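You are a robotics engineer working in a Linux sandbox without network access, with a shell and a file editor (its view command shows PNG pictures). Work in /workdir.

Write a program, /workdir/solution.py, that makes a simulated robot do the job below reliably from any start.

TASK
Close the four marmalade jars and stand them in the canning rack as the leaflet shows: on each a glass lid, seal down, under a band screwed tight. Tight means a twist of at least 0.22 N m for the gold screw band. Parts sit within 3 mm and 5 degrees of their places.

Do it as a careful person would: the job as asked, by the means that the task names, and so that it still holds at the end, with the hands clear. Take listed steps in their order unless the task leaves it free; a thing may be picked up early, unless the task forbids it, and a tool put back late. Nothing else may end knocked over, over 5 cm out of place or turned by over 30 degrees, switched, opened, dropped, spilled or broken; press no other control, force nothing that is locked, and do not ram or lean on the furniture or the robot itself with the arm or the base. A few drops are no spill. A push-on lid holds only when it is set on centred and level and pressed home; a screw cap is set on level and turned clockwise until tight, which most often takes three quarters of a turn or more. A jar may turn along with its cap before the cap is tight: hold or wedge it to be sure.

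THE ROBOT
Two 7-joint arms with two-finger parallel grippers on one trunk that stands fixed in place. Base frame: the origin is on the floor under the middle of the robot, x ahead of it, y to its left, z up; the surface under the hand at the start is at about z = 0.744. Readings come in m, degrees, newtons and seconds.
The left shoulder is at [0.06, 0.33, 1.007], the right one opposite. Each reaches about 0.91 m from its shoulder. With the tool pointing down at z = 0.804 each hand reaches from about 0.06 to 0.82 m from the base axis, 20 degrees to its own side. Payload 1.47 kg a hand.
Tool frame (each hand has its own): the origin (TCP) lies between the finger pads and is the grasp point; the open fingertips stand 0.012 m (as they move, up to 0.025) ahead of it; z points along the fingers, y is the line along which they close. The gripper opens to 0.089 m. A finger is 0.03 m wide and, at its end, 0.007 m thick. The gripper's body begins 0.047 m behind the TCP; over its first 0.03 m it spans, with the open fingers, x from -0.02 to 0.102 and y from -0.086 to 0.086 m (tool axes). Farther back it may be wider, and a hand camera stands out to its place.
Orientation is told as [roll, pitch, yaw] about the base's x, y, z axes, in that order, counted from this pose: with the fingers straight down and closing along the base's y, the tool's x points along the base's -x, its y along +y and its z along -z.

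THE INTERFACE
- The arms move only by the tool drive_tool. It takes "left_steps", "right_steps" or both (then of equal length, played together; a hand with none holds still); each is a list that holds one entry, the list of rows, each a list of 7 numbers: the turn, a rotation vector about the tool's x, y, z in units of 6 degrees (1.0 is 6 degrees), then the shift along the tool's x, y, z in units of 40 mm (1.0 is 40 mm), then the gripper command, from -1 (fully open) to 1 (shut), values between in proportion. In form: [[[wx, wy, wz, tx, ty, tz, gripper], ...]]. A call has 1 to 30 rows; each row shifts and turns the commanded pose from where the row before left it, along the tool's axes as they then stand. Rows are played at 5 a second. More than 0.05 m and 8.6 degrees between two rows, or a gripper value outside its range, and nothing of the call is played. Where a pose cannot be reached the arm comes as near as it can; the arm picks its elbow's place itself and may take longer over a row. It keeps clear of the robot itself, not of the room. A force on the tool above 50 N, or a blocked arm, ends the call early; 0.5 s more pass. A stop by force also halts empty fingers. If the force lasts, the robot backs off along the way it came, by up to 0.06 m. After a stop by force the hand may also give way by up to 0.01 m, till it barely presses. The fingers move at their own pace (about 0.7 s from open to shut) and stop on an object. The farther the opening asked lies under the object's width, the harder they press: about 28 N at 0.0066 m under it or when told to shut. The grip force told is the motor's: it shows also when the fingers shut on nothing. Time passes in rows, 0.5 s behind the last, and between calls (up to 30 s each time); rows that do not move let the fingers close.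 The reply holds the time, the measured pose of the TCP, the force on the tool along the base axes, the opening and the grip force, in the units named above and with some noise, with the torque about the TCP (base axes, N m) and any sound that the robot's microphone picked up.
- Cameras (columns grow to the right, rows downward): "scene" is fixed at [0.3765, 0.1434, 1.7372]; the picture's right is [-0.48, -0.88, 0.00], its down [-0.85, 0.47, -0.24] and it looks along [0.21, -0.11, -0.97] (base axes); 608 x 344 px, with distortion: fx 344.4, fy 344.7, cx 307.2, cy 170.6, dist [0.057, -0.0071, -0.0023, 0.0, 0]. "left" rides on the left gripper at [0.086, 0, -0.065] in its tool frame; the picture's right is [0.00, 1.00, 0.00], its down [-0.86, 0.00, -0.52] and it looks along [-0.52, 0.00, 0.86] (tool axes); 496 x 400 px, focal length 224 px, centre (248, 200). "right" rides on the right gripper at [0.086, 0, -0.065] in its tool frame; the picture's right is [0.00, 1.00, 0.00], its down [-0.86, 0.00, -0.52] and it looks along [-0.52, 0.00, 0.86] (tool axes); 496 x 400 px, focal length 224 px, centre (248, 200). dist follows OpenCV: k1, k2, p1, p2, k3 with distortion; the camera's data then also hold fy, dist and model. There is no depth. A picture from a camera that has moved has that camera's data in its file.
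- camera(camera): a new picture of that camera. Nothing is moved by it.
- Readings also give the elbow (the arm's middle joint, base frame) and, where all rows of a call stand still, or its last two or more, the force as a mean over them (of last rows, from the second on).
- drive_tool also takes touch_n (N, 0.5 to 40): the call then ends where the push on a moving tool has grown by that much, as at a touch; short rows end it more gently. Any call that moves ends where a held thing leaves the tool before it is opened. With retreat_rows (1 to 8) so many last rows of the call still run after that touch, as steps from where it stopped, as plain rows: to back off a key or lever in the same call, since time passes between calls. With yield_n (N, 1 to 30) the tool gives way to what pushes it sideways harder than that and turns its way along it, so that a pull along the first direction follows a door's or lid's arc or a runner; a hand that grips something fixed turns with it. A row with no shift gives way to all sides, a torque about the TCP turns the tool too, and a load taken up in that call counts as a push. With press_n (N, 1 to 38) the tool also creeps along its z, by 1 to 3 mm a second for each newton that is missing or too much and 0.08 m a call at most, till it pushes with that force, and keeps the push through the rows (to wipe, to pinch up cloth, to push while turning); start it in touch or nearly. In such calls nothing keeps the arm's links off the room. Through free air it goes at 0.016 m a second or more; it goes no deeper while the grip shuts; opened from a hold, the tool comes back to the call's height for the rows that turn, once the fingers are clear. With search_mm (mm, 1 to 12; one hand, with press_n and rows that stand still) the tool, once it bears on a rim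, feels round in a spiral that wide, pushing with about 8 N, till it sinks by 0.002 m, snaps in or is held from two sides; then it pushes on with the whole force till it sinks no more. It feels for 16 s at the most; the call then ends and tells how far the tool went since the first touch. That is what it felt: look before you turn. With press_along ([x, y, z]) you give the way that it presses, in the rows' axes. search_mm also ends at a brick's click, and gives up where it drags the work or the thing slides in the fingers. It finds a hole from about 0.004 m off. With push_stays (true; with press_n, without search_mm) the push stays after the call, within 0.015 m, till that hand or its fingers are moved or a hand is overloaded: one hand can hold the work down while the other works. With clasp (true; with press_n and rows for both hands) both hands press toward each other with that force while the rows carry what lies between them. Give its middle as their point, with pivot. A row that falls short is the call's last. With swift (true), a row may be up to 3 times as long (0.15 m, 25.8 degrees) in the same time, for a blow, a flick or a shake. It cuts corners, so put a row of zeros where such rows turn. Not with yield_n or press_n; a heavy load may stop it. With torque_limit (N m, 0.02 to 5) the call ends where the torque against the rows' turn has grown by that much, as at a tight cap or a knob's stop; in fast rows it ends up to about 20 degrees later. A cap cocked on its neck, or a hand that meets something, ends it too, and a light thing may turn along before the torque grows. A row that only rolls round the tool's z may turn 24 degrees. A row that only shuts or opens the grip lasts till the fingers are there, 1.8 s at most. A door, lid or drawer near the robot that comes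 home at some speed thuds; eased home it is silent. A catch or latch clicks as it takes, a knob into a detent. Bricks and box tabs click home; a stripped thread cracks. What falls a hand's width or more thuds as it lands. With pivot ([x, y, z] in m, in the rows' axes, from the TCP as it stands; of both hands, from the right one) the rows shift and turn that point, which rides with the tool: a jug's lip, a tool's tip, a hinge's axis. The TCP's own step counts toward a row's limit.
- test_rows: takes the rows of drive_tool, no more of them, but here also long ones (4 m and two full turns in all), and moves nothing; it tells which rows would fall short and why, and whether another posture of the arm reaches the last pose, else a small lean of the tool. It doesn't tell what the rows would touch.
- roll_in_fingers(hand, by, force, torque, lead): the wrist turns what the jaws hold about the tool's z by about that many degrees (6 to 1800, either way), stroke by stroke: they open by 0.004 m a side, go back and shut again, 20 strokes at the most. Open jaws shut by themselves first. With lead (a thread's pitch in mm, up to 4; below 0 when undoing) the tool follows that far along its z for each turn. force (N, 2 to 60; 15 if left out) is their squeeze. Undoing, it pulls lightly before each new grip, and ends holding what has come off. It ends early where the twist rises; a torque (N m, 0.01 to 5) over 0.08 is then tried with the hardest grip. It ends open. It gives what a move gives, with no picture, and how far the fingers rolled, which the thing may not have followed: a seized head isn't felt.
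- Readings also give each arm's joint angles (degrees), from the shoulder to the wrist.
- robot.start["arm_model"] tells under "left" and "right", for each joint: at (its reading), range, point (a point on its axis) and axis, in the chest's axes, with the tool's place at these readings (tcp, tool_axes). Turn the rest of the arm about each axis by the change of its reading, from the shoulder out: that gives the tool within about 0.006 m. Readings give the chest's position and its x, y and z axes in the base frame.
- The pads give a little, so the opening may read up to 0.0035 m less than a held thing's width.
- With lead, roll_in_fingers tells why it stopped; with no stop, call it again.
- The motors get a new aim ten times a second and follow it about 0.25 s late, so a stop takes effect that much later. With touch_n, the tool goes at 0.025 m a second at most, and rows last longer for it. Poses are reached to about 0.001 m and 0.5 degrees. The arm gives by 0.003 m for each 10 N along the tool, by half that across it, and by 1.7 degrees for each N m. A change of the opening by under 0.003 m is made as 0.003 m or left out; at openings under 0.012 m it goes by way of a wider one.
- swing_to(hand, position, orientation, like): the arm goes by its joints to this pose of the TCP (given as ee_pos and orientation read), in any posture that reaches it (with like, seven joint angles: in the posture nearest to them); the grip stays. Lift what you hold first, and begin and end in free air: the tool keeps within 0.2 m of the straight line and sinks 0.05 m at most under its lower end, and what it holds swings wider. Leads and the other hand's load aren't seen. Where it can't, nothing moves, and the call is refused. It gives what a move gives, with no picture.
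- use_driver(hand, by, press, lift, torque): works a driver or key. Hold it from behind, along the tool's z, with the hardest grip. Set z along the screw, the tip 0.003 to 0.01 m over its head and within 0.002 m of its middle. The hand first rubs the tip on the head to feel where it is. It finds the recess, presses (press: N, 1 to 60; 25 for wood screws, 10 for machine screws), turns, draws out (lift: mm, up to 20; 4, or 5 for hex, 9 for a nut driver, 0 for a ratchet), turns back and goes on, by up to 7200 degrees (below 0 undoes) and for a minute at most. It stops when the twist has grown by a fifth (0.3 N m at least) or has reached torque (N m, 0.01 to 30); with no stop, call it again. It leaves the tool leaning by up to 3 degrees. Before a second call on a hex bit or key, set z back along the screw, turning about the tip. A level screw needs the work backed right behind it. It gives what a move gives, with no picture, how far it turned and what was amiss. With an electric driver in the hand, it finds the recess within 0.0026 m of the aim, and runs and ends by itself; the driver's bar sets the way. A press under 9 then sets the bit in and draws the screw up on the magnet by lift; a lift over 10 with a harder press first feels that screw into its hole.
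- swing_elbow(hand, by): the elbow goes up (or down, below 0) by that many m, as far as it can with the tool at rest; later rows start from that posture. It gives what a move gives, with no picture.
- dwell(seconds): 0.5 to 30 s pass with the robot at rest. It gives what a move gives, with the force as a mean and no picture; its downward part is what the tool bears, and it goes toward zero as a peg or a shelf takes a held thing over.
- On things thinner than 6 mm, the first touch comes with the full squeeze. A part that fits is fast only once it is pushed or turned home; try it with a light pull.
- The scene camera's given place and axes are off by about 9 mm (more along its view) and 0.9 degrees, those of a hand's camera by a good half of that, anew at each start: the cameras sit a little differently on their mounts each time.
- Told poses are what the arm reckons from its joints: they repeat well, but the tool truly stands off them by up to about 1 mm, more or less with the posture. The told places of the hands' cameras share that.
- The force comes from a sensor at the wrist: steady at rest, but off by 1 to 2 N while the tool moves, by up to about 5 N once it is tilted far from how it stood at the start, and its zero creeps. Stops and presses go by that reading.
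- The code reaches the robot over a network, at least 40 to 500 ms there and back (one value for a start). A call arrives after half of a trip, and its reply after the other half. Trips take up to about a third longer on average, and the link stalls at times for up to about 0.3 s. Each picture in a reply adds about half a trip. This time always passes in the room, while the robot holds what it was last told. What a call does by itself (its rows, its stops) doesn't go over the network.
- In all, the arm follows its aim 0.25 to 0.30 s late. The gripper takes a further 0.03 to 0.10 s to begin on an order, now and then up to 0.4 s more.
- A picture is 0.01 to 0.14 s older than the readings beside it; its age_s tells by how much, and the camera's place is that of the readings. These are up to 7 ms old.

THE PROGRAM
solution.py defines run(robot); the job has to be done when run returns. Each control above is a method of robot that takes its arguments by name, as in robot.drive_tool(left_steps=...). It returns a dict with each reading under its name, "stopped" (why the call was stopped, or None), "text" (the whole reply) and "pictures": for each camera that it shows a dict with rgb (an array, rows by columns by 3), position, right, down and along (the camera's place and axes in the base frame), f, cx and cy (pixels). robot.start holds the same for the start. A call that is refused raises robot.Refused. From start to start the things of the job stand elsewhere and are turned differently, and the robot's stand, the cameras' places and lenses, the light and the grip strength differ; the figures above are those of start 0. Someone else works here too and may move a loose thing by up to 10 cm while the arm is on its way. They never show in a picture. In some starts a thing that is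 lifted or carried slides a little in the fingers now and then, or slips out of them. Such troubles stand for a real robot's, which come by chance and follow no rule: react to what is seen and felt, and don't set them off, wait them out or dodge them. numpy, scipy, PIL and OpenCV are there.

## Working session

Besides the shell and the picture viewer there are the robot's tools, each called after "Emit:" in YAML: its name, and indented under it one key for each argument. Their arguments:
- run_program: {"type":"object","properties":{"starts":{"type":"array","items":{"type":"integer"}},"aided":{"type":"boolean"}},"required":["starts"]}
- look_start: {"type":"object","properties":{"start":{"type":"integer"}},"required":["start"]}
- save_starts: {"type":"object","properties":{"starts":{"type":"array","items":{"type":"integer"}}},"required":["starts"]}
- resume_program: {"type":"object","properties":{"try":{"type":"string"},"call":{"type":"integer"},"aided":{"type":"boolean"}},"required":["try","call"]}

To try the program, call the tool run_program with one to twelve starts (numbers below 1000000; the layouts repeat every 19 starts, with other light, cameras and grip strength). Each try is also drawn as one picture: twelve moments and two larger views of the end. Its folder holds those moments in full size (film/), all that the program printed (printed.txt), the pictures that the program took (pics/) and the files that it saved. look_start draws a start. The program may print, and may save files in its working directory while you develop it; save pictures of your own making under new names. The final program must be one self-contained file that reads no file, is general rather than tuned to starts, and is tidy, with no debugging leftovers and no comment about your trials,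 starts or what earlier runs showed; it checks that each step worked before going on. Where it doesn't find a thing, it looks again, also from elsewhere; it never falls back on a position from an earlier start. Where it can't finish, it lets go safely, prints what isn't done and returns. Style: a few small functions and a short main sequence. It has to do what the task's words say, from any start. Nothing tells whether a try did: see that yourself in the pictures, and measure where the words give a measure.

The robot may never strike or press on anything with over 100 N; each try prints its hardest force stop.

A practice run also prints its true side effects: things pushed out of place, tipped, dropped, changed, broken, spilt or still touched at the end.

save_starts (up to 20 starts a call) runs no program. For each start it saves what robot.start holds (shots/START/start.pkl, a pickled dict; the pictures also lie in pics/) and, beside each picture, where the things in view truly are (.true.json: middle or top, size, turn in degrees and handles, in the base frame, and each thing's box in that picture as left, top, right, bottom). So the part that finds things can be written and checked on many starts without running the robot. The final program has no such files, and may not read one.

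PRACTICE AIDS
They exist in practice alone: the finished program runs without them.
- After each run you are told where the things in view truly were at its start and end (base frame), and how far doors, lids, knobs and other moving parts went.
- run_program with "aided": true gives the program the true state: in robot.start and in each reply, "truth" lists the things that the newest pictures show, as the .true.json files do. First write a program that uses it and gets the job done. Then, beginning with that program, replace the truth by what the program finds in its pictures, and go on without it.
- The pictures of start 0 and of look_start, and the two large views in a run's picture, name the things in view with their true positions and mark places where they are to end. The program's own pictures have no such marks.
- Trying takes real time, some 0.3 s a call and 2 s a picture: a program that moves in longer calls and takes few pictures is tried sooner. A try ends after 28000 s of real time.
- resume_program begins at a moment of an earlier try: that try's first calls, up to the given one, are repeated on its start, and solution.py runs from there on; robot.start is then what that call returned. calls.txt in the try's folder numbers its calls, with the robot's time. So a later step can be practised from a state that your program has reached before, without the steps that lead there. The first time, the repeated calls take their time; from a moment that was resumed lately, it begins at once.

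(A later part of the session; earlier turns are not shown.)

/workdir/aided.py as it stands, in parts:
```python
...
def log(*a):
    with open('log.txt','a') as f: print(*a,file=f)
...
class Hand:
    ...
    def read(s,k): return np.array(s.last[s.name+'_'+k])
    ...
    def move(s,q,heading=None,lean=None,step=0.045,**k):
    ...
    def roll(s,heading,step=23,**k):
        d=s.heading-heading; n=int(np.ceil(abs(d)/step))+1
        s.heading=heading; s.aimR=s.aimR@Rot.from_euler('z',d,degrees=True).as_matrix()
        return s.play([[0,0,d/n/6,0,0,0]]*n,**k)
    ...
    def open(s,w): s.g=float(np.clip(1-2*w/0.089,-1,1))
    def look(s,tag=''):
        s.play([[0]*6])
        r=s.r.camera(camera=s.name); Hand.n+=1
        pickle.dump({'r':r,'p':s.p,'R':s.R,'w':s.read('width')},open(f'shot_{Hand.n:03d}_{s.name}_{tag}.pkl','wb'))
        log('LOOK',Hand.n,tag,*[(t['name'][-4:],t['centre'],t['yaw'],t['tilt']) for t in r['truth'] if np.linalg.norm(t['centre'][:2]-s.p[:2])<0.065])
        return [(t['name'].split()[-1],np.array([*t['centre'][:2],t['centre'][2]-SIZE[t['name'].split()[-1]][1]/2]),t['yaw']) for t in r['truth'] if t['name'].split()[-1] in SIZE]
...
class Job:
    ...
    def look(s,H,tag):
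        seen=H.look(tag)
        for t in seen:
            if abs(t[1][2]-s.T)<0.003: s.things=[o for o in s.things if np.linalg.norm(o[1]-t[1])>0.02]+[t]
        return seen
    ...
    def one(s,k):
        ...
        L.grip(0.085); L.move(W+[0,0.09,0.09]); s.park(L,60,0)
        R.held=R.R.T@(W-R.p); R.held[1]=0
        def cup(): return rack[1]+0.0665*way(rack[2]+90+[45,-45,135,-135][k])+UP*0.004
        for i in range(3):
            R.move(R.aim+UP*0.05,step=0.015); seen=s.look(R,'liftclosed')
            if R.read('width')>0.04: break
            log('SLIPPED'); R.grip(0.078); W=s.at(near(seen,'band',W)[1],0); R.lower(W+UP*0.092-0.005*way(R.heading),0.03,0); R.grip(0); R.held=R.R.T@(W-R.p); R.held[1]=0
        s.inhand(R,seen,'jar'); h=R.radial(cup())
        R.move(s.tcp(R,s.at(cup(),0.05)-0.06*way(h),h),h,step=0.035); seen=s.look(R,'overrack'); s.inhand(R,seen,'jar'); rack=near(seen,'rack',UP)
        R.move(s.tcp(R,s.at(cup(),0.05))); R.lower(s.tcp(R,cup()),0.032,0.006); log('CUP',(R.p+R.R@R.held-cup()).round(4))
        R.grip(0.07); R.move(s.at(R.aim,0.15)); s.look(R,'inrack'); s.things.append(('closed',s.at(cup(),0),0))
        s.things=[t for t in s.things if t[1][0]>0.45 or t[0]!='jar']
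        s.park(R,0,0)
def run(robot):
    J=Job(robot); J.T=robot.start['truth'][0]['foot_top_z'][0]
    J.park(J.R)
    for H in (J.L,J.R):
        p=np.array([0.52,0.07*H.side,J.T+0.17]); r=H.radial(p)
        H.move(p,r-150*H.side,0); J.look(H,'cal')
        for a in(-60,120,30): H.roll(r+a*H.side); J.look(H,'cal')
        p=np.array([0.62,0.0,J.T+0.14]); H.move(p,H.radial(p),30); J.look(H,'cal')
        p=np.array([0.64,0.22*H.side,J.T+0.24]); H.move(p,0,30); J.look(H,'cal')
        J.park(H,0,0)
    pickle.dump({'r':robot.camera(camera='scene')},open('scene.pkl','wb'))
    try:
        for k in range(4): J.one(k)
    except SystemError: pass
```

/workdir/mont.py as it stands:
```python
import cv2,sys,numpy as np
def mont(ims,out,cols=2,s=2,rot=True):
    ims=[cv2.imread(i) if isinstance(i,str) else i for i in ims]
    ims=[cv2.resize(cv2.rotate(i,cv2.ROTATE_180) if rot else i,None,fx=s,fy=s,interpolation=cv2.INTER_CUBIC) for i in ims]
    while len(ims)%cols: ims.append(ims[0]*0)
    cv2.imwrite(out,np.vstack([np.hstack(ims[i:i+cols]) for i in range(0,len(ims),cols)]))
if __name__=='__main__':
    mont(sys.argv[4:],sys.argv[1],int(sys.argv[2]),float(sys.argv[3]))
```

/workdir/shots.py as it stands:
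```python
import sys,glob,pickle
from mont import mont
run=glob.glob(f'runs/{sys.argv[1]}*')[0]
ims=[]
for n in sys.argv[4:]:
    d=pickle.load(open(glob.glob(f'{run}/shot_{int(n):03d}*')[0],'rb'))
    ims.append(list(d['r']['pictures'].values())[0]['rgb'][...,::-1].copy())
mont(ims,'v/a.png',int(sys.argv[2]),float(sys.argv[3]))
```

```bash
cd /workdir; grep -l leant runs/010*/log.txt; grep -B2 -A2 leant runs/010*/log.txt -h | cut -c1-150 | sed 's/, /,/g' | head -12; echo; for d in runs/010*; do echo $d; python3 - $d <<'EOF'
import re,sys
for l in open(sys.argv[1]+'/log.txt'):
    m=re.search(r' e \[([^\]]*)\]',l)
    if m and l[0] in 'lr' and max(abs(float(x)) for x in m.group(1).split())>5 and 'row ' not in l: print(l[:150].replace(', ',',').strip())
EOF
done; grep -B4 "LOOK 33" runs/010_start2/log.txt | cut -c1-140; tail -8 runs/010_start2/log.txt | head -0
```

```text
runs/010_start15/log.txt
l 20.4 [0.6391,0.2202,0.9777] e [-0.2 -0.2 -0.1] 0 30 F [-0.4,-0.1,-0.4] Tz 0.01 w 0.0889 0.0 [71,11,-61,121,6,24,9]  
LOOK 6 cal (' lid',[0.651,0.232,0.745],-85.0,0)
l 23.6 [0.4228,0.3054,0.9386] e [ 62.8 -24.6  10.6] 0 0 F [0.1,-0.8,-0.2] Tz 0.02 w 0.0889 0.0 [56,-35,-47,145,-32,58,30] row 8 (left hand):
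r 26.1 [0.5201,-0.0695,0.9072] e [ 0.1  0.5 -0.8] 179 0 F [0.1,0.1,-0.1] Tz -0.01 w 0.0889 0.0 [71,20,-46,108,17,59,-162]  ['stops so far: 1
r 26.9 [0.5202,-0.0694,0.9073] e [0.1 0.1 0.1] 179 0 F [0.0,0.0,0.2] Tz 0.0 w 0.0889 0.1 [71,20,-46,108,17,59,-162]  ['stops so far: 1']
--
l 99.7 [0.411,0.0603,0.8734] e [ 0.4 -0.2  0.3] -90 0 F [0.4,-0.2,-0.2] Tz -0.01 w 0.0699 0.0 [98,5,-61,131,5,47,-57]  ['stops so far: 1']
LOOK 20 lidon (' jar',[0.411,0.0,0.778],-91.0,0) (' lid',[0.41,0.0,0.82],-100.0,0)
l 103.5 [0.3693,0.275,0.9172] e [  9.3 -55.  -10.8] 0 0 F [0.2,0.1,-0.5] Tz -0.02 w 0.0699 0.1 [54,-37,-41,151,-27,62,15] row 11 (left hand)
PICK band [ 0.587 -0.198  0.738] 104.06182193922415 0 0.01626954549379117
r 107.2 [0.5871,-0.1984,0.8718] e [ 0.1 -0.4 -1.2] 104 0 F [0.3,0.2,0.0] Tz 0.0 w 0.0707 0.0 [58,30,-51,106,27,58,-108]  ['stops so far: 2']
--

runs/010_start1
runs/010_start15
runs/010_start2
runs/010_start3
r 242.1 [0.7819, -0.1771, 0.8394] e [0. 0. 0.] 42 30 F [0.0, -0.3, -3.1] Tz 0.01 w 0.0548 27.6 [46, 66, -65, 76, 90, 62, -75]  
LOOK 32 liftjar (' jar', [0.787, -0.173, 0.813], -58.0, 0)
r 246.4 [0.3574, -0.0033, 0.842] e [0.5 1.2 1.9] 48 30 F [0.1, -0.2, -3.1] Tz 0.02 w 0.0548 27.8 [146, 44, -91, 148, 96, 34, -66]  
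r 247.4 [0.3576, -0.0031, 0.842] e [0.2 0.2 0. ] 47 30 F [-0.1, -0.2, -3.0] Tz 0.01 w 0.0548 28.3 [146, 44, -91, 148, 96, 34, -66]  
LOOK 33 heldjar (' jar', [0.362, 0.001, 0.815], -53.0, 1)
```

```bash
cd /workdir; cat > fk.py <<'EOF'
import pickle,numpy as np,re,glob
from scipy.spatial.transform import Rotation as Rot
M=pickle.load(open('/workdir/shots/0/start.pkl','rb'))['arm_model']
def fk(h,q):
    m=M[h]; R=np.eye(3); t=np.zeros(3); P=[]
    for i in range(7):
        p=np.array(m['point'][i]); P.append(R@p+t)
        Q=Rot.from_rotvec(np.array(m['axis'][i])*(q[i]-m['at'][i]),degrees=True).as_matrix()
        t=R@(p-Q@p)+t; R=R@Q
    P.append(R@np.array(m['tcp'])+t)
    return np.array(P)+[0,0,1.007]
if __name__=='__main__':
  for d in sorted(glob.glob('runs/010*')):
    E={'l':[],'r':[]}
    for l in open(d+'/log.txt'):
        m=re.search(r'\[(-?\d+(?:, -?\d+){6})\]',l)
        if m and l[0] in 'lr':
            P=fk({'l':'left','r':'right'}[l[0]],eval(m.group(1))); E[l[0]].append(P[3])
            if 'leant' in l: print('LEANT',P[3].round(3),P[4].round(3))
    for k in E:
        e=np.array(E[k]); print(d,k,'xmin',e[e[:,0].argmin()].round(3),'ymin',e[e[:,1].argmin()].round(3),'ymax',e[e[:,1].argmax()].round(3),'zmin',e[e[:,2].argmin()].round(3))
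EOF
python3 fk.py
python3 - <<'EOF'
s=open('aided.py').read()
s=s[:s.index('def run(robot)')]+'''
def run(robot):
    R=Hand(robot,'right'); L=Hand(robot,'left')
    R.move([0.45,-0.2,1.15]); R.roll(-50); R.move([0.45,-0.15,1.2],-50,-55); R.look()
    L.move([0.5,0.3,1.1]); R.look(); R.move([0.45,-0.3,1.0],0,0)
    L.roll(50); L.move([0.45,0.15,1.2],50,-55); L.look()
    L.move([0.45,0.25,1.2],-30,-45); L.look()
'''
open('solution.py','w').write(s)
EOF
```

```text
runs/010_start1 l xmin [-0.051  0.339  1.283] ymin [0.119 0.168 1.25 ] ymax [-0.021  0.502  1.236] zmin [0.332 0.362 1.125]
runs/010_start1 r xmin [-0.011 -0.536  1.209] ymin [ 0.006 -0.566  1.18 ] ymax [ 0.184 -0.306  1.277] zmin [ 0.283 -0.507  1.092]
LEANT [0.014 0.466 1.268] [0.329 0.34  1.176]
LEANT [0.003 0.467 1.265] [0.302 0.316 1.162]
LEANT [0.041 0.473 1.267] [0.316 0.288 1.153]
runs/010_start15 l xmin [-0.04   0.447  1.262] ymin [0.212 0.16  1.199] ymax [0.041 0.473 1.267] zmin [0.346 0.317 1.088]
runs/010_start15 r xmin [-0.034 -0.178  1.245] ymin [ 0.002 -0.566  1.18 ] ymax [ 0.095 -0.081  1.166] zmin [ 0.288 -0.505  1.083]
runs/010_start2 l xmin [-0.05   0.341  1.283] ymin [0.095 0.078 1.161] ymax [-0.036  0.452  1.261] zmin [0.237 0.14  1.152]
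runs/010_start2 r xmin [-0.117 -0.559  1.076] ymin [-0.117 -0.559  1.076] ymax [ 0.095 -0.085  1.173] zmin [-0.117 -0.559  1.076]
runs/010_start3 l xmin [-0.039  0.434  1.268] ymin [0.282 0.137 1.053] ymax [0.036 0.553 1.203] zmin [0.282 0.137 1.053]
runs/010_start3 r xmin [-0.047 -0.108  1.173] ymin [ 0.01  -0.571  1.175] ymax [ 0.202 -0.1    1.131] zmin [ 0.275 -0.513  1.102]
```

Emit:
run_program:
  starts: [15]
  aided: true

```text
start 15: the program ran to its end; ended at 24 s after 16 calls; force stops 0; side effects: none; picture: runs/011_start15/film.png
truly, at the start (base frame, m): canning rack middle [0.74, -0.055, 0.766], turned -88.0 degrees; marmalade jar middle [0.775, 0.22, 0.778], turned -98.0 degrees; glass jar lid middle [0.572, -0.033, 0.745], turned -105.0 degrees; marmalade jar middle [0.8, 0.127, 0.778], turned -93.0 degrees; glass jar lid middle [0.707, 0.111, 0.745], turned -74.0 degrees; marmalade jar middle [0.82, -0.226, 0.778], turned -71.0 degrees; glass jar lid middle [0.584, 0.148, 0.745], turned -103.0 degrees; marmalade jar middle [0.863, -0.36, 0.778], turned -44.0 degrees; glass jar lid middle [0.651, 0.232, 0.745], turned -85.0 degrees; gold screw band middle [0.569, -0.119, 0.749], turned -93.0 degrees; gold screw band middle [0.723, -0.236, 0.749], turned -92.0 degrees; gold screw band middle [0.603, -0.285, 0.749], turned -54.0 degrees; gold screw band middle [0.587, -0.198, 0.749], turned -85.0 degrees
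truly, at the end (base frame, m): canning rack middle [0.74, -0.055, 0.766], turned -88.0 degrees; marmalade jar middle [0.775, 0.22, 0.778], turned -98.0 degrees; glass jar lid middle [0.572, -0.033, 0.745], turned -105.0 degrees; marmalade jar middle [0.8, 0.127, 0.778], turned -93.0 degrees; glass jar lid middle [0.707, 0.111, 0.745], turned -74.0 degrees; marmalade jar middle [0.82, -0.226, 0.778], turned -71.0 degrees; glass jar lid middle [0.584, 0.148, 0.745], turned -103.0 degrees; marmalade jar middle [0.863, -0.36, 0.778], turned -44.0 degrees; glass jar lid middle [0.651, 0.232, 0.745], turned -85.0 degrees; gold screw band middle [0.569, -0.119, 0.749], turned -93.0 degrees; gold screw band middle [0.723, -0.236, 0.749], turned -92.0 degrees; gold screw band middle [0.603, -0.285, 0.749], turned -54.0 degrees; gold screw band middle [0.587, -0.198, 0.749], turned -85.0 degrees
```

```bash
cd /workdir; python3 shots.py 011 2 1.5 1 2 3 4
```

```text
(no output)
```

View /workdir/v/a.png

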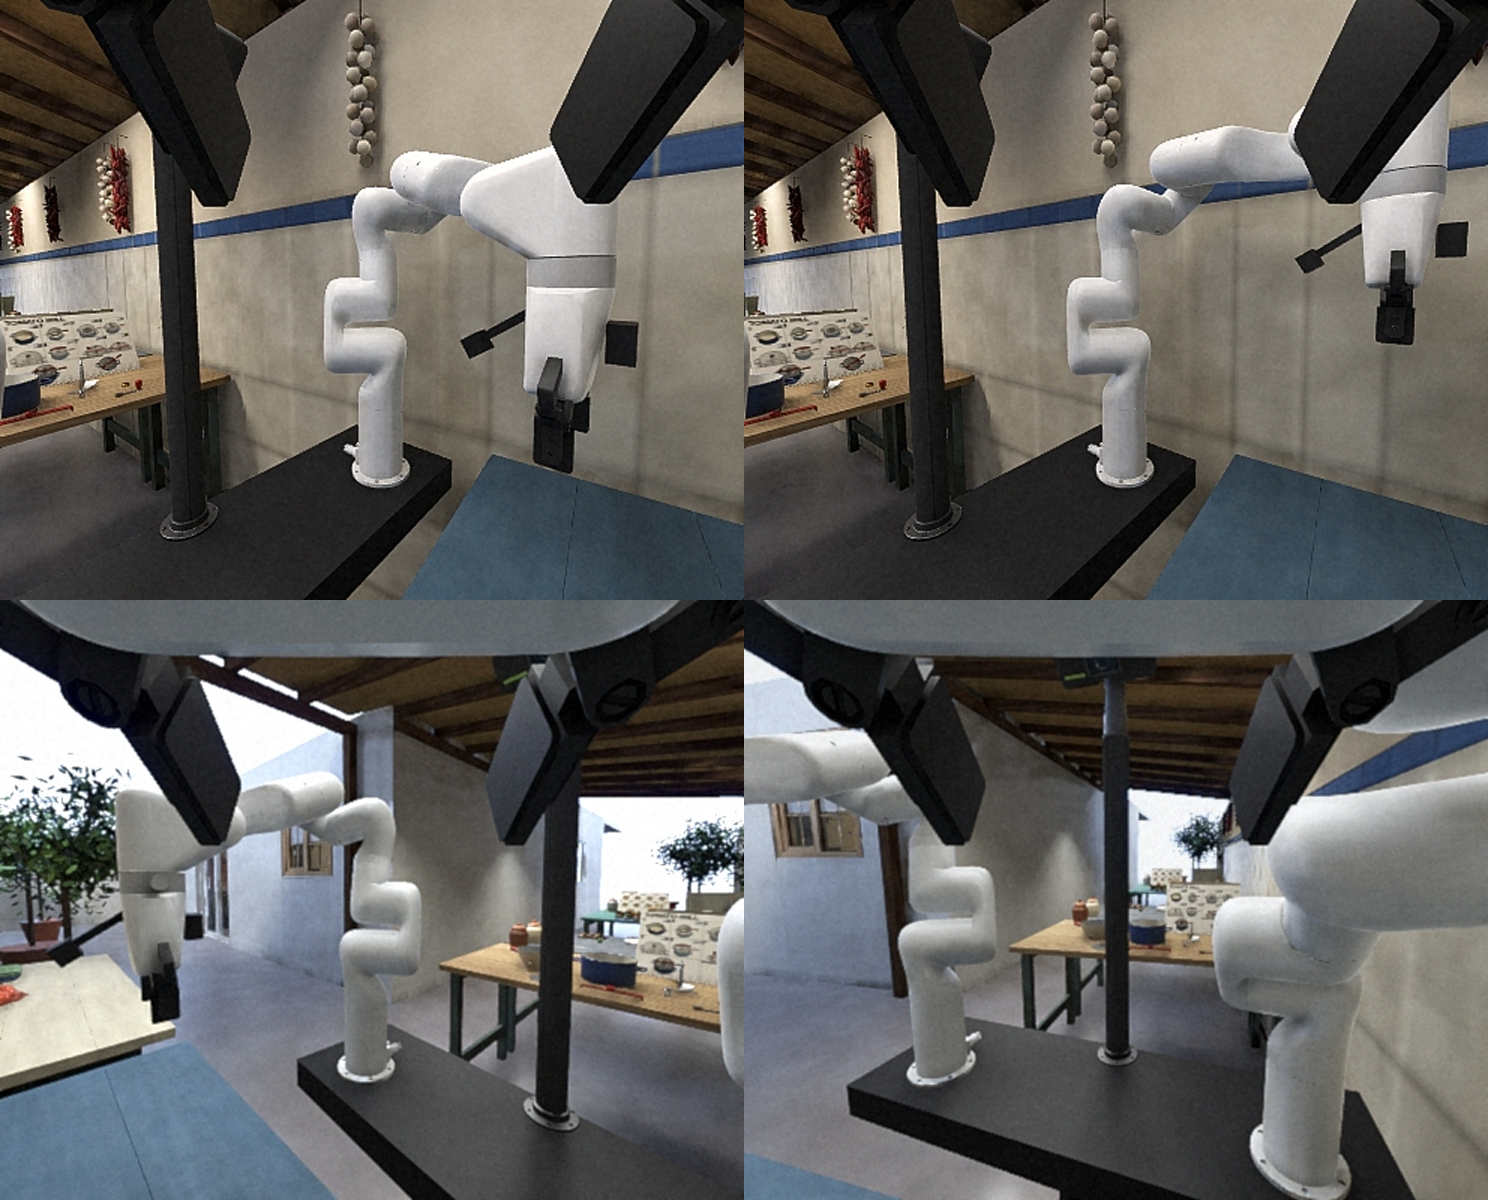

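```bash
cd /workdir; cat > swivel.py <<'EOF'
from fk import *
import cv2,sys
rows=[]
for d in sys.argv[1:]:
    im=np.full((220,1700,3),255,np.uint8); cv2.line(im,(0,110),(1700,110),(0,0,0),1); cv2.putText(im,d,(5,15),0,.5,(0,0,0))
    last={}
    for l in open(d+'/log.txt'):
        m=re.search(r'\[(-?\d+(?:, -?\d+){6})\]',l)
        if m and l[:2] in ('l ','r '):
            q=eval(m.group(1)); P=fk({'l':'left','r':'right'}[l[0]],q); t=float(l.split()[1])
            a=P[4]-P[0]; a/=np.linalg.norm(a); s=np.cross([0,0,1],a); s/=np.linalg.norm(s); u=np.cross(a,s); e=P[3]-P[0]
            sw=np.degrees(np.arctan2(e@s,e@u))*(1 if l[0]=='l' else -1)
            pt=(int(t*4),int(110-sw)); col=(0,0,255) if l[0]=='l' else (255,0,0)
            if l[0] in last: cv2.line(im,last[l[0]],pt,col,1)
            cv2.circle(im,pt,2,col,-1); last[l[0]]=pt
        elif l.startswith('LOOK') and l.split()[2] in('pickjar','picklid','pickband','side','overrack','jarW'): cv2.putText(im,l.split()[2].replace('pick',''),(pt[0]-10,212),0,.4,(0,0,0))
    rows.append(im)
cv2.imwrite('v/a.png',np.vstack(rows))
EOF
python3 swivel.py runs/010*
python3 - <<'EOF'
import pickle,numpy as np,cv2
ims=[]
for i in range(19):
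    p=pickle.load(open(f'shots/{i}/start.pkl','rb'))['pictures']['scene']
    X,Y=np.meshgrid(np.arange(1.1,0.1,-.005),np.arange(.9,-.9,-.005),indexing='ij')
    d=np.stack([X,Y,0*X+.74],-1)-p['position']; w=d@p['along']; x=(d@p['right'])/w; y=(d@p['down'])/w; r=x*x+y*y; k=p.get('dist',[0,0]); g=1+k[0]*r+k[1]*r*r
    im=cv2.remap(p['rgb'][...,::-1].copy(),(p['f']*x*g+p['cx']).astype('f4'),(p['f']*y*g+p['cy']).astype('f4'),1)
    for yy in(.5,.6,.7): cv2.line(im,(int((.9-yy)/.005),100),(int((.9-yy)/.005),200),(0,0,255))
    cv2.line(im,(140,170),(220,170),(0,255,0)); cv2.putText(im,str(i),(5,20),0,.7,(0,255,255),2); ims.append(im)
from mont import mont
mont(ims,'v/b.png',5,1,False)
EOF
```

```text
(no output)
```

View /workdir/v/a.png

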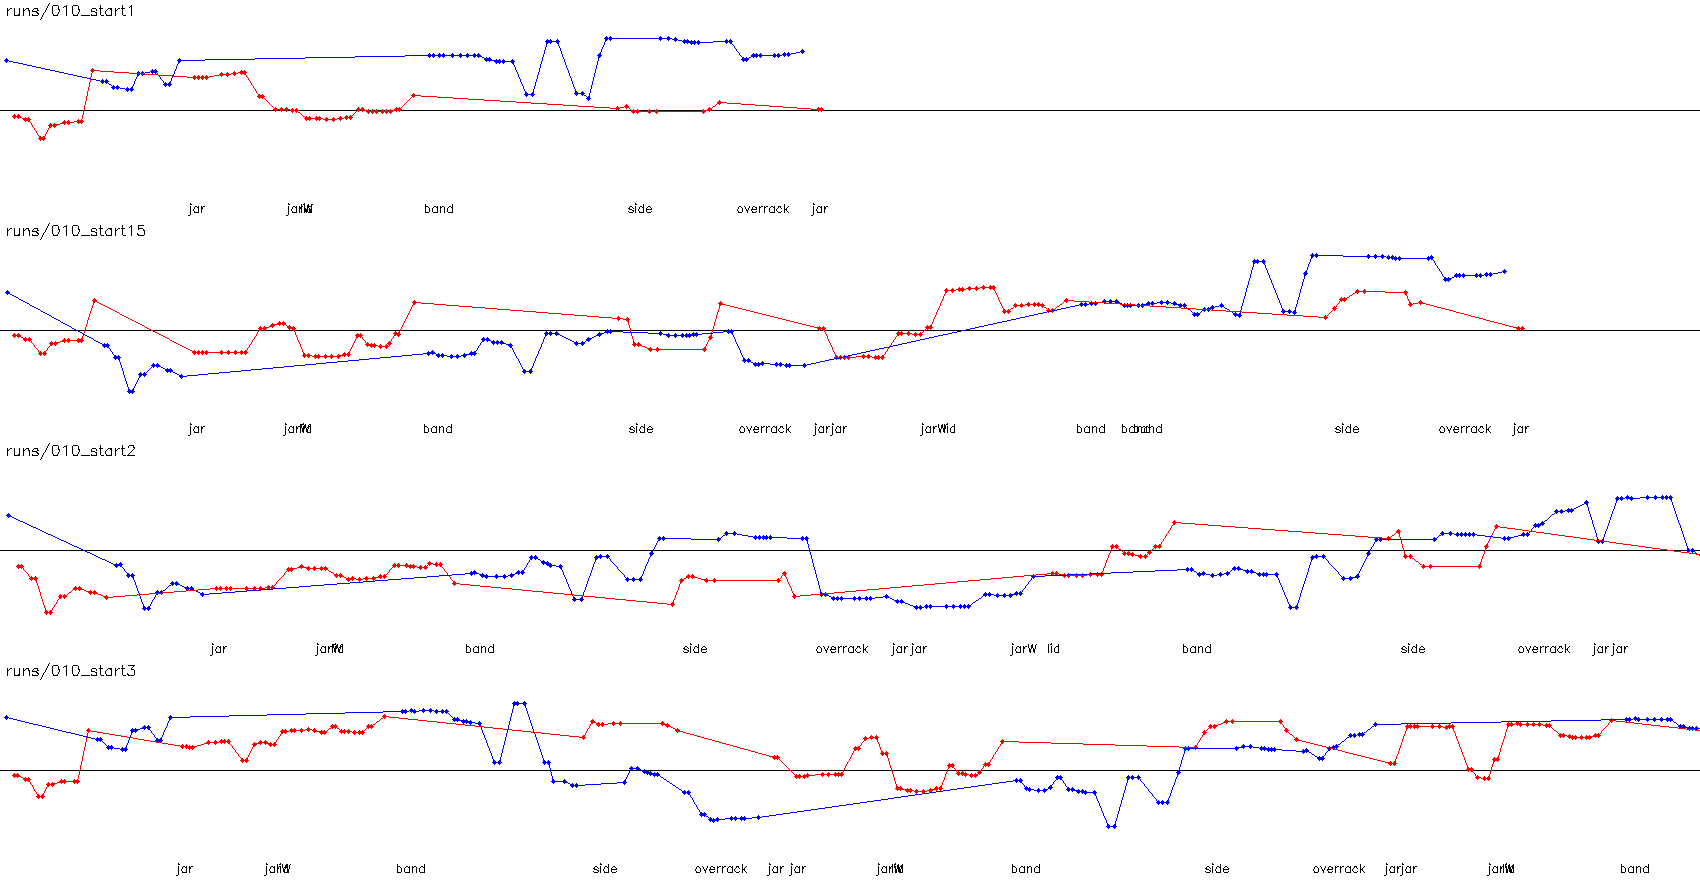

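View /workdir/v/b.png

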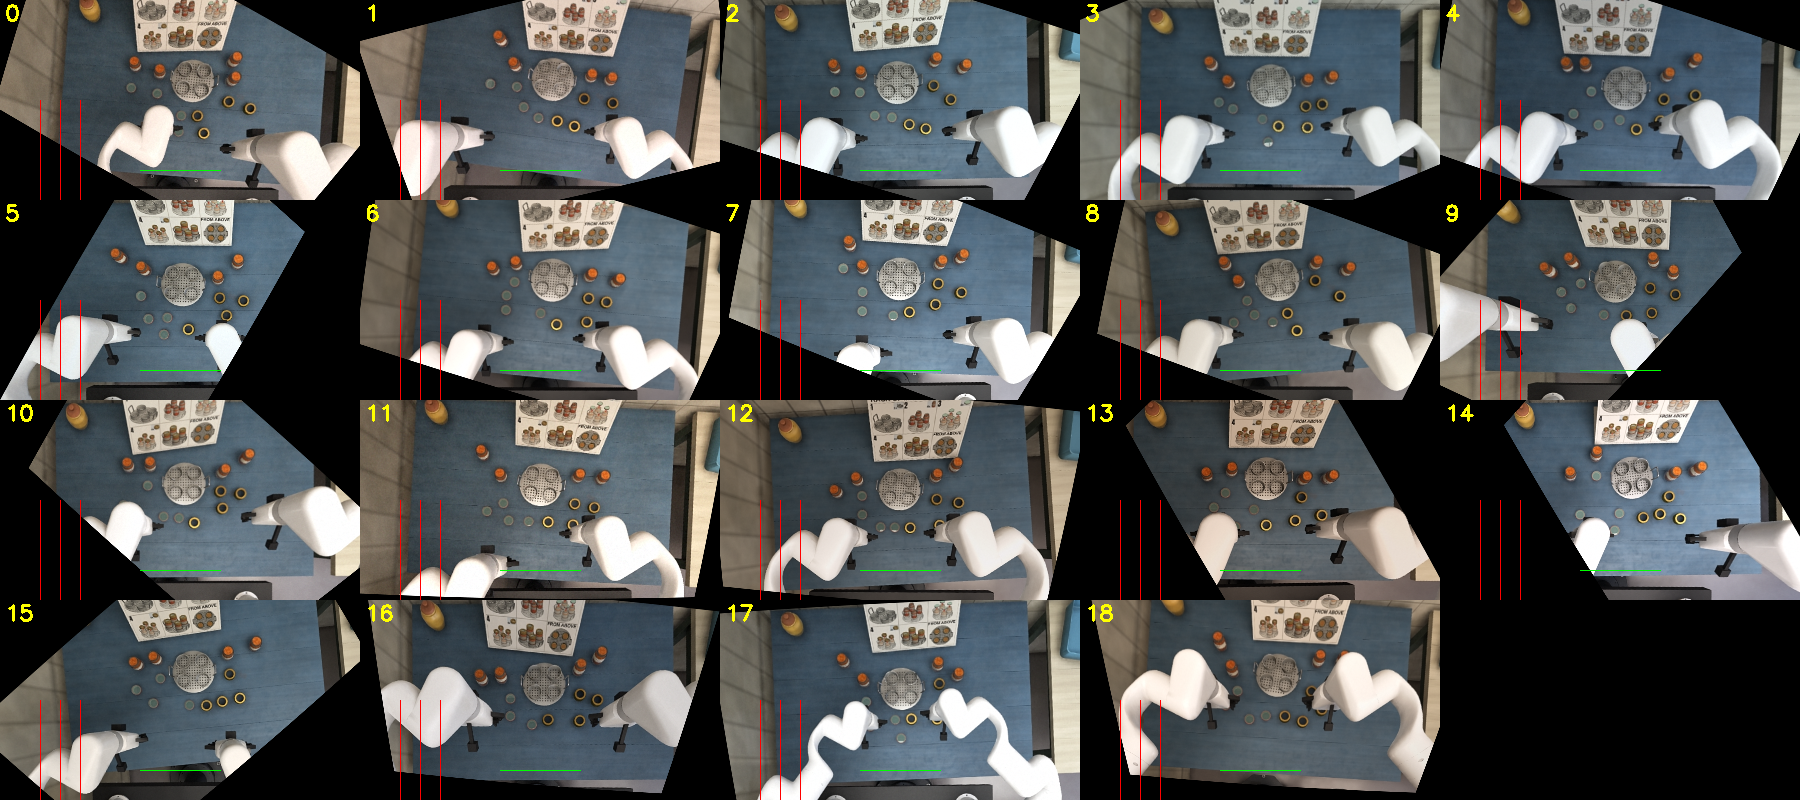

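```bash
cd /workdir && ls && cat aided.py
```

```text
L
aided.py
fk.py
mont.py
old
pics
runs
shots
shots.py
solution.py
start0
swivel.py
v
import pickle
import cv2
import numpy as np
from scipy.spatial.transform import Rotation as Rot
UP = np.array([0.0, 0.0, 1.0])
def log(*a):
    with open('log.txt','a') as f: print(*a,file=f)
def wrap(a): return (a+180)%360-180
def way(h): return np.array([np.cos(np.radians(h)),np.sin(np.radians(h)),0])
def axes(heading,lean): return Rot.from_euler('yz',[-lean,heading],degrees=True).as_matrix()@np.diag([1.,-1,-1])
def fingertip(w): return np.interp(w,[0,.03,.048,.057,.07,.089],[.0245,.025,.0231,.0216,.0186,.012])
SIZE={'jar':(.028,.08),'lid':(.024,.014),'band':(.0285,.022),'rack':(.118,.055),'closed':(.0285,.096)}
class Hand:
    n=0
    def __init__(s,robot,name):
        s.r=robot; s.name=name; s.last=robot.start; s.side=1 if name=='left' else -1
        s.shoulder=np.array([0.06,0.33*s.side,1.007]); s.g=-1.
        s.heading=s.radial(s.p)+s.side*s.read('joint angles')[6]; s.sync()
    def read(s,k): return np.array(s.last[s.name+'_'+k])
    @property
    def p(s): return s.read('ee_pos')
    @property
    def R(s): return Rot.from_euler('xyz',s.read('orientation'),degrees=True).as_matrix()@np.diag([-1.,1,-1])
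    def radial(s,p): return np.degrees(np.arctan2(p[1]-s.shoulder[1],p[0]-s.shoulder[0]))
    def sync(s):
        R=s.R; s.aim,s.aimR=s.p,R
        s.heading+=wrap(np.degrees(np.arctan2(R[0,1],-R[1,1]))-s.heading); s.lean=getattr(s,'lean',0)
    def reaches(s,p,heading,lean):
        z=axes(heading,lean)[:,2]; d=p-0.247*z-s.shoulder
        return np.hypot(d@z,np.linalg.norm(np.cross(d,z))-0.076)<0.638
    def play(s,rows,**k):
        rows=[[float(v) for v in r]+[s.g] for r in rows]
        for i in range(0,len(rows),30):
            s.last=s.r.drive_tool(**{s.name+'_steps':[rows[i:i+30]]},**k)
            if s.last['stopped']: break
        s.show(); s.sync()
        return s.last['stopped']
    def move(s,q,heading=None,lean=None,step=0.045,**k):
        q=np.array(q,float); h0,l0,p,R=s.heading,s.lean,s.aim,s.aimR
        h1=h0 if heading is None else heading; l1=l0 if lean is None else lean
        n=int(max(1,np.ceil(np.linalg.norm(q-p)/step),np.ceil(np.hypot(h1-h0,l1-l0)/8.3)))
        w=np.ones(n) if k or n<2 else np.r_[.4,np.ones(n-1),.45,.15]
        w/=w.sum(); rows=[]
        for d,c in zip(w,np.cumsum(w)):
            Q=axes(h0+c*(h1-h0),l0+c*(l1-l0))
            rows.append([*Rot.from_matrix(R.T@Q).as_rotvec(degrees=True)/6,*(R.T@(q-p)*d/0.04)]); R=Q
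        s.aim,s.aimR,s.heading,s.lean=q,R,h1,l1
        return s.play(rows,**k)
    def roll(s,heading,step=23,**k):
        d=s.heading-heading; n=int(np.ceil(abs(d)/step))+1
        s.heading=heading; s.aimR=s.aimR@Rot.from_euler('z',d,degrees=True).as_matrix()
        return s.play([[0,0,d/n/6,0,0,0]]*n,**k)
    def lower(s,q,gap,depth,force=4):
        s.move(q+UP*(gap+0.008)); s.move(s.aim+(q+UP*gap-s.p))
        e=q-s.p; e[2]=0
        return s.move(s.aim+0.6*e-UP*(gap+depth),step=0.003,touch_n=force)
    def grip(s,w):
        s.g=float(np.clip(1-2*w/0.089,-1,1)); s.play([[0]*6])
    def open(s,w): s.g=float(np.clip(1-2*w/0.089,-1,1))
    def look(s,tag=''):
        s.play([[0]*6])
        r=s.r.camera(camera=s.name); Hand.n+=1
        pickle.dump({'r':r,'p':s.p,'R':s.R,'w':s.read('width')},open(f'shot_{Hand.n:03d}_{s.name}_{tag}.pkl','wb'))
        log('LOOK',Hand.n,tag,*[(t['name'][-4:],t['centre'],t['yaw'],t['tilt']) for t in r['truth'] if np.linalg.norm(t['centre'][:2]-s.p[:2])<0.065])
        return [(t['name'].split()[-1],np.array([*t['centre'][:2],t['centre'][2]-SIZE[t['name'].split()[-1]][1]/2]),t['yaw']) for t in r['truth'] if t['name'].split()[-1] in SIZE]
    def show(s):
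        L=s.last;h=s.name
        extra=[l for l in L['text'].split('\n') if not l.startswith(('left_','right_','chest','time_s','left joints','right joints','stopped'))]
        log(h[0],L['time_s'],L[h+'_ee_pos'],'e',np.round((s.p-s.aim)*1e3,1),round(s.heading),round(s.lean),'F',L[h+'_wrist_force'],'Tz',L[h+'_ft_torque'][2],'w',L[h+'_width'],L[h+'_grip_force'],[round(a) for a in L[h+'_joint angles']],(L['stopped'] or '')[11:100],extra or '')
def hull(w):
    h=w/2; tip=fingertip(w)
    P=[(x,s*(h+o),tip-b) for x in(-.015,0,.015) for s in(-1,1) for o,b in((0,0),(.008,0),(.013,.025),(.032,.042),(.045,.062))]
    P+=[(x,y,-.047) for x in(-.02,.02) for y in np.linspace(-.06,.06,5)]
    P+=[(x,y,-.047) for x in(.06,.102) for y in(-.025,0,.025)]
    return np.array(P)
def clearance(P,things):
    return min([np.maximum(np.linalg.norm((P-t[1])[:,:2],axis=1)-SIZE[t[0]][0],P[:,2]-t[1][2]-SIZE[t[0]][1]).min() for t in things]+[1])
OPEN={'jar':.076,'lid':.062,'band':.071}
def grasp_point(kind,p,heading,lean):
    a=np.radians(lean)
    if kind=='jar': return p+UP*0.056-0.012*axes(heading,lean)[:,2]
    z=fingertip(2*SIZE[kind][0])*np.cos(a)+0.015*np.sin(a)+0.003
    return p+UP*z-np.tan(a)*(z-0.011)*way(heading)
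def plan(H,kind,p,things,prefer):
    others=[t for t in things if np.linalg.norm((t[1]-p)[:2])>0.02]; best=None
    for lean in ((30,40,50,60) if kind=='jar' else (0,10,20,30)):
        for h in H.radial(p)+(np.arange(-75,76,15) if lean else np.arange(-135,136,15)):
            q=grasp_point(kind,p,h,lean)
            if H.reaches(q,h,lean) and H.reaches(np.r_[q[:2],p[2]+0.13],h,lean):
                c=clearance(q+hull(OPEN[kind])@axes(h,lean).T,others)
                cost=-min(c,0.015)*3e4+abs(h-prefer)+lean*6
                if best is None or cost<best[0]: best=(cost,h,lean,c)
    return best
def near(things,kind,p): return min([t for t in things if t[0]==kind],key=lambda t:np.linalg.norm((t[1]-p)[:2]))
class Job:
    def __init__(s,robot):
        s.robot=robot; s.L=Hand(robot,'left'); s.R=Hand(robot,'right'); s.things=[]
    def look(s,H,tag):
        seen=H.look(tag)
        for t in seen:
            if abs(t[1][2]-s.T)<0.003: s.things=[o for o in s.things if np.linalg.norm(o[1]-t[1])>0.02]+[t]
        return seen
    def at(s,p,z): return np.array([p[0],p[1],s.T+z])
    def park(s,H,heading=None,lean=None):
        H.move([0.36,0.33*H.side,s.T+0.19],heading,lean)
    def pick(s,H,kind,p,prefer):
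        H.open(OPEN[kind])
        for i in range(4):
            _,h,lean,c=plan(H,kind,p,s.things,prefer); log('PICK',kind,p,h,lean,c)
            H.move(s.at(grasp_point(kind,p,h,lean),0.135),h,lean)
            old=p; s.things=[o for o in s.things if np.linalg.norm(o[1]-old)>0.02]
            p=near([t for t in s.look(H,'pick'+kind) if t[1][2]<s.T+0.003],kind,p)[1]
            if np.linalg.norm(p-old)>0.01: log('MOVED',old,p); continue
            q=grasp_point(kind,s.at(p,0),h,lean)
            if H.lower(q,0.045 if kind=='jar' else SIZE[kind][1],0): log('BUMP')
            H.grip(0)
            if H.read('width')<0.03: log('EMPTY'); H.grip(OPEN[kind]); H.move(s.at(q,0.135)); continue
            H.held=H.R.T@(s.at(p,0)-H.p); H.held[1]=0
            s.things=[o for o in s.things if np.linalg.norm(o[1]-p)>0.02]
            H.move(H.aim+UP*0.04,step=0.015)
            if H.read('width')<0.04: log('SLIPPED'); H.grip(OPEN[kind]); H.move(s.at(q,0.135)); continue
            return
    def tcp(s,H,p,h=None): return p-axes(H.heading if h is None else h,H.lean)@H.held
    def inhand(s,H,seen,kind):
        new=H.R.T@(near(seen,kind,H.p)[1]-H.p)
        if H.read('width')<0.03:
            log('LOST'); s.robot.camera(camera='scene'); raise SystemError
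        if np.linalg.norm(new-H.held)>0.002: log('SLID',H.held,new); H.held=new
    def one(s,k):
        L,R=s.L,s.R
        rack=near(s.things,'rack',UP)
        jar=min([t[1] for t in s.things if t[0]=='jar'],key=lambda p:np.linalg.norm(p[:2]-[.35,0]))
        H=L if jar[1]>rack[1][1] else R
        s.pick(H,'jar',jar,H.radial(jar))
        W=max([np.array([rack[1][0]-d,y,s.T]) for d in(.33,.35,.37) for y in np.arange(-.06,.061,.02)],
              key=lambda p:min(0.07,clearance(p+np.array([[0,0,0],[0,.06,0],[0,.12,0]]),s.things))-0.1*abs(p[1])+0.1*p[0])
        log('W',W)
        z=next(z for z in(.04,.07,.1) if clearance(np.linspace(s.at(jar,z),s.at(W,z),20),[t for t in s.things if SIZE[t[0]][1]>z-.012])>.045 or z==.1)
        H.move(H.aim+UP*(z-0.04),step=0.015); s.inhand(H,s.look(H,'liftjar'),'jar')
        h=H.radial(W); H.move(s.tcp(H,W+UP*z,h),h,step=0.035); s.inhand(H,s.look(H,'heldjar'),'jar')
        H.move(s.tcp(H,W+UP*0.008),step=0.02); H.move(H.aim-UP*0.016,step=0.003,touch_n=4); H.grip(0.08); H.move(s.at(H.aim,0.135)); W=near(s.look(H,'jarW'),'jar',W)[1]
        if H is R: s.park(R)
        for H,kind,h,z in((L,'lid',-90,0.075),(R,'band',110,0.074)):
            c=[t[1] for t in s.things if t[0]==kind]
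            p=min(c,key=lambda p:plan(H,kind,p,s.things,h)[0]+300*np.linalg.norm(p-W))
            s.pick(H,kind,p,h); H.move(s.at(H.aim,0.13),step=0.03); s.inhand(H,s.look(H,'lift'+kind),kind)
            H.move(s.at(W-0.06*way(h),0.13),h); seen=s.look(H,'held'+kind); s.inhand(H,seen,kind); W=s.at(near(seen,'jar',W)[1],0)
            H.move(s.at(s.tcp(H,W),0.13)); H.lower(s.tcp(H,W+UP*z),0.009 if kind=='lid' else 0.018,0.005); log('SEAT',kind,(H.p+H.R@H.held-W).round(4))
            if kind=='lid':
                H.grip(0.07); H.move(s.at(H.aim,0.135)); H.move(s.at(W-0.06*way(h),0.135)); s.look(H,'lidon'); s.park(L,0,0)
        R.roll(-90,step=16,press_n=6,torque_limit=0.2); R.grip(0.07); R.roll(215); R.move(W+UP*0.099); R.grip(0); R.roll(-90,step=16,press_n=6,torque_limit=0.2); log('DOWN',(H.p+H.R@H.held-W).round(4))
        R.grip(0.078); R.move(s.at(R.aim,0.15)); R.roll(105); R.move(s.at(W,0.15),105,30); W=s.at(near(s.look(R,'closed'),'band',W)[1],0)
        L.open(0.085); L.roll(90); L.move(W+[0,0.14,0.13],90,-45); L.move(W+[0,0.06,0.07]); s.look(L,'side'); L.move(W+[0,0.0125,0.044],step=0.005,touch_n=5); L.grip(0)
        q=W+UP*0.092-0.005*way(105)
        for i in range(6):
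            R.move(q+UP*0.03*(i==0),105); R.move(q,step=0.005,touch_n=5); R.grip(0)
            a=R.aimR.T@-UP; pv=R.aimR.T@(s.at(W,R.aim[2]-s.T)-R.aim)
            st=R.play([[*(a/6),0,0,0]]*30,pivot=[float(v) for v in pv],torque_limit=0.35); R.sync()
            for _ in range(10 if st else 0):
                R.play([[*(a/6),0,0,0]],pivot=[float(v) for v in pv]); tq=(R.read('ft_torque')[2]-R.last['left_ft_torque'][2])/2; log('TQ',tq)
                if tq>0.45: break
            if st: break
            R.grip(0.07)
        s.look(R,'tight')
        L.grip(0.085); L.move(W+[0,0.09,0.09]); s.park(L,60,0)
        R.held=R.R.T@(W-R.p); R.held[1]=0
        def cup(): return rack[1]+0.0665*way(rack[2]+90+[45,-45,135,-135][k])+UP*0.004
        for i in range(3):
            R.move(R.aim+UP*0.05,step=0.015); seen=s.look(R,'liftclosed')
            if R.read('width')>0.04: break
            log('SLIPPED'); R.grip(0.078); W=s.at(near(seen,'band',W)[1],0); R.lower(W+UP*0.092-0.005*way(R.heading),0.03,0); R.grip(0); R.held=R.R.T@(W-R.p); R.held[1]=0
        s.inhand(R,seen,'jar'); h=R.radial(cup())
        R.move(s.tcp(R,s.at(cup(),0.05)-0.06*way(h),h),h,step=0.035); seen=s.look(R,'overrack'); s.inhand(R,seen,'jar'); rack=near(seen,'rack',UP)
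        R.move(s.tcp(R,s.at(cup(),0.05))); R.lower(s.tcp(R,cup()),0.032,0.006); log('CUP',(R.p+R.R@R.held-cup()).round(4))
        R.grip(0.07); R.move(s.at(R.aim,0.15)); s.look(R,'inrack'); s.things.append(('closed',s.at(cup(),0),0))
        s.things=[t for t in s.things if t[1][0]>0.45 or t[0]!='jar']
        s.park(R,0,0)
def run(robot):
    J=Job(robot); J.T=robot.start['truth'][0]['foot_top_z'][0]
    J.park(J.R)
    for H in (J.L,J.R):
        p=np.array([0.52,0.07*H.side,J.T+0.17]); r=H.radial(p)
        H.move(p,r-150*H.side,0); J.look(H,'cal')
        for a in(-60,120,30): H.roll(r+a*H.side); J.look(H,'cal')
        p=np.array([0.62,0.0,J.T+0.14]); H.move(p,H.radial(p),30); J.look(H,'cal')
        p=np.array([0.64,0.22*H.side,J.T+0.24]); H.move(p,0,30); J.look(H,'cal')
        J.park(H,0,0)
    pickle.dump({'r':robot.camera(camera='scene')},open('scene.pkl','wb'))
    try:
        for k in range(4): J.one(k)
    except SystemError: pass
```

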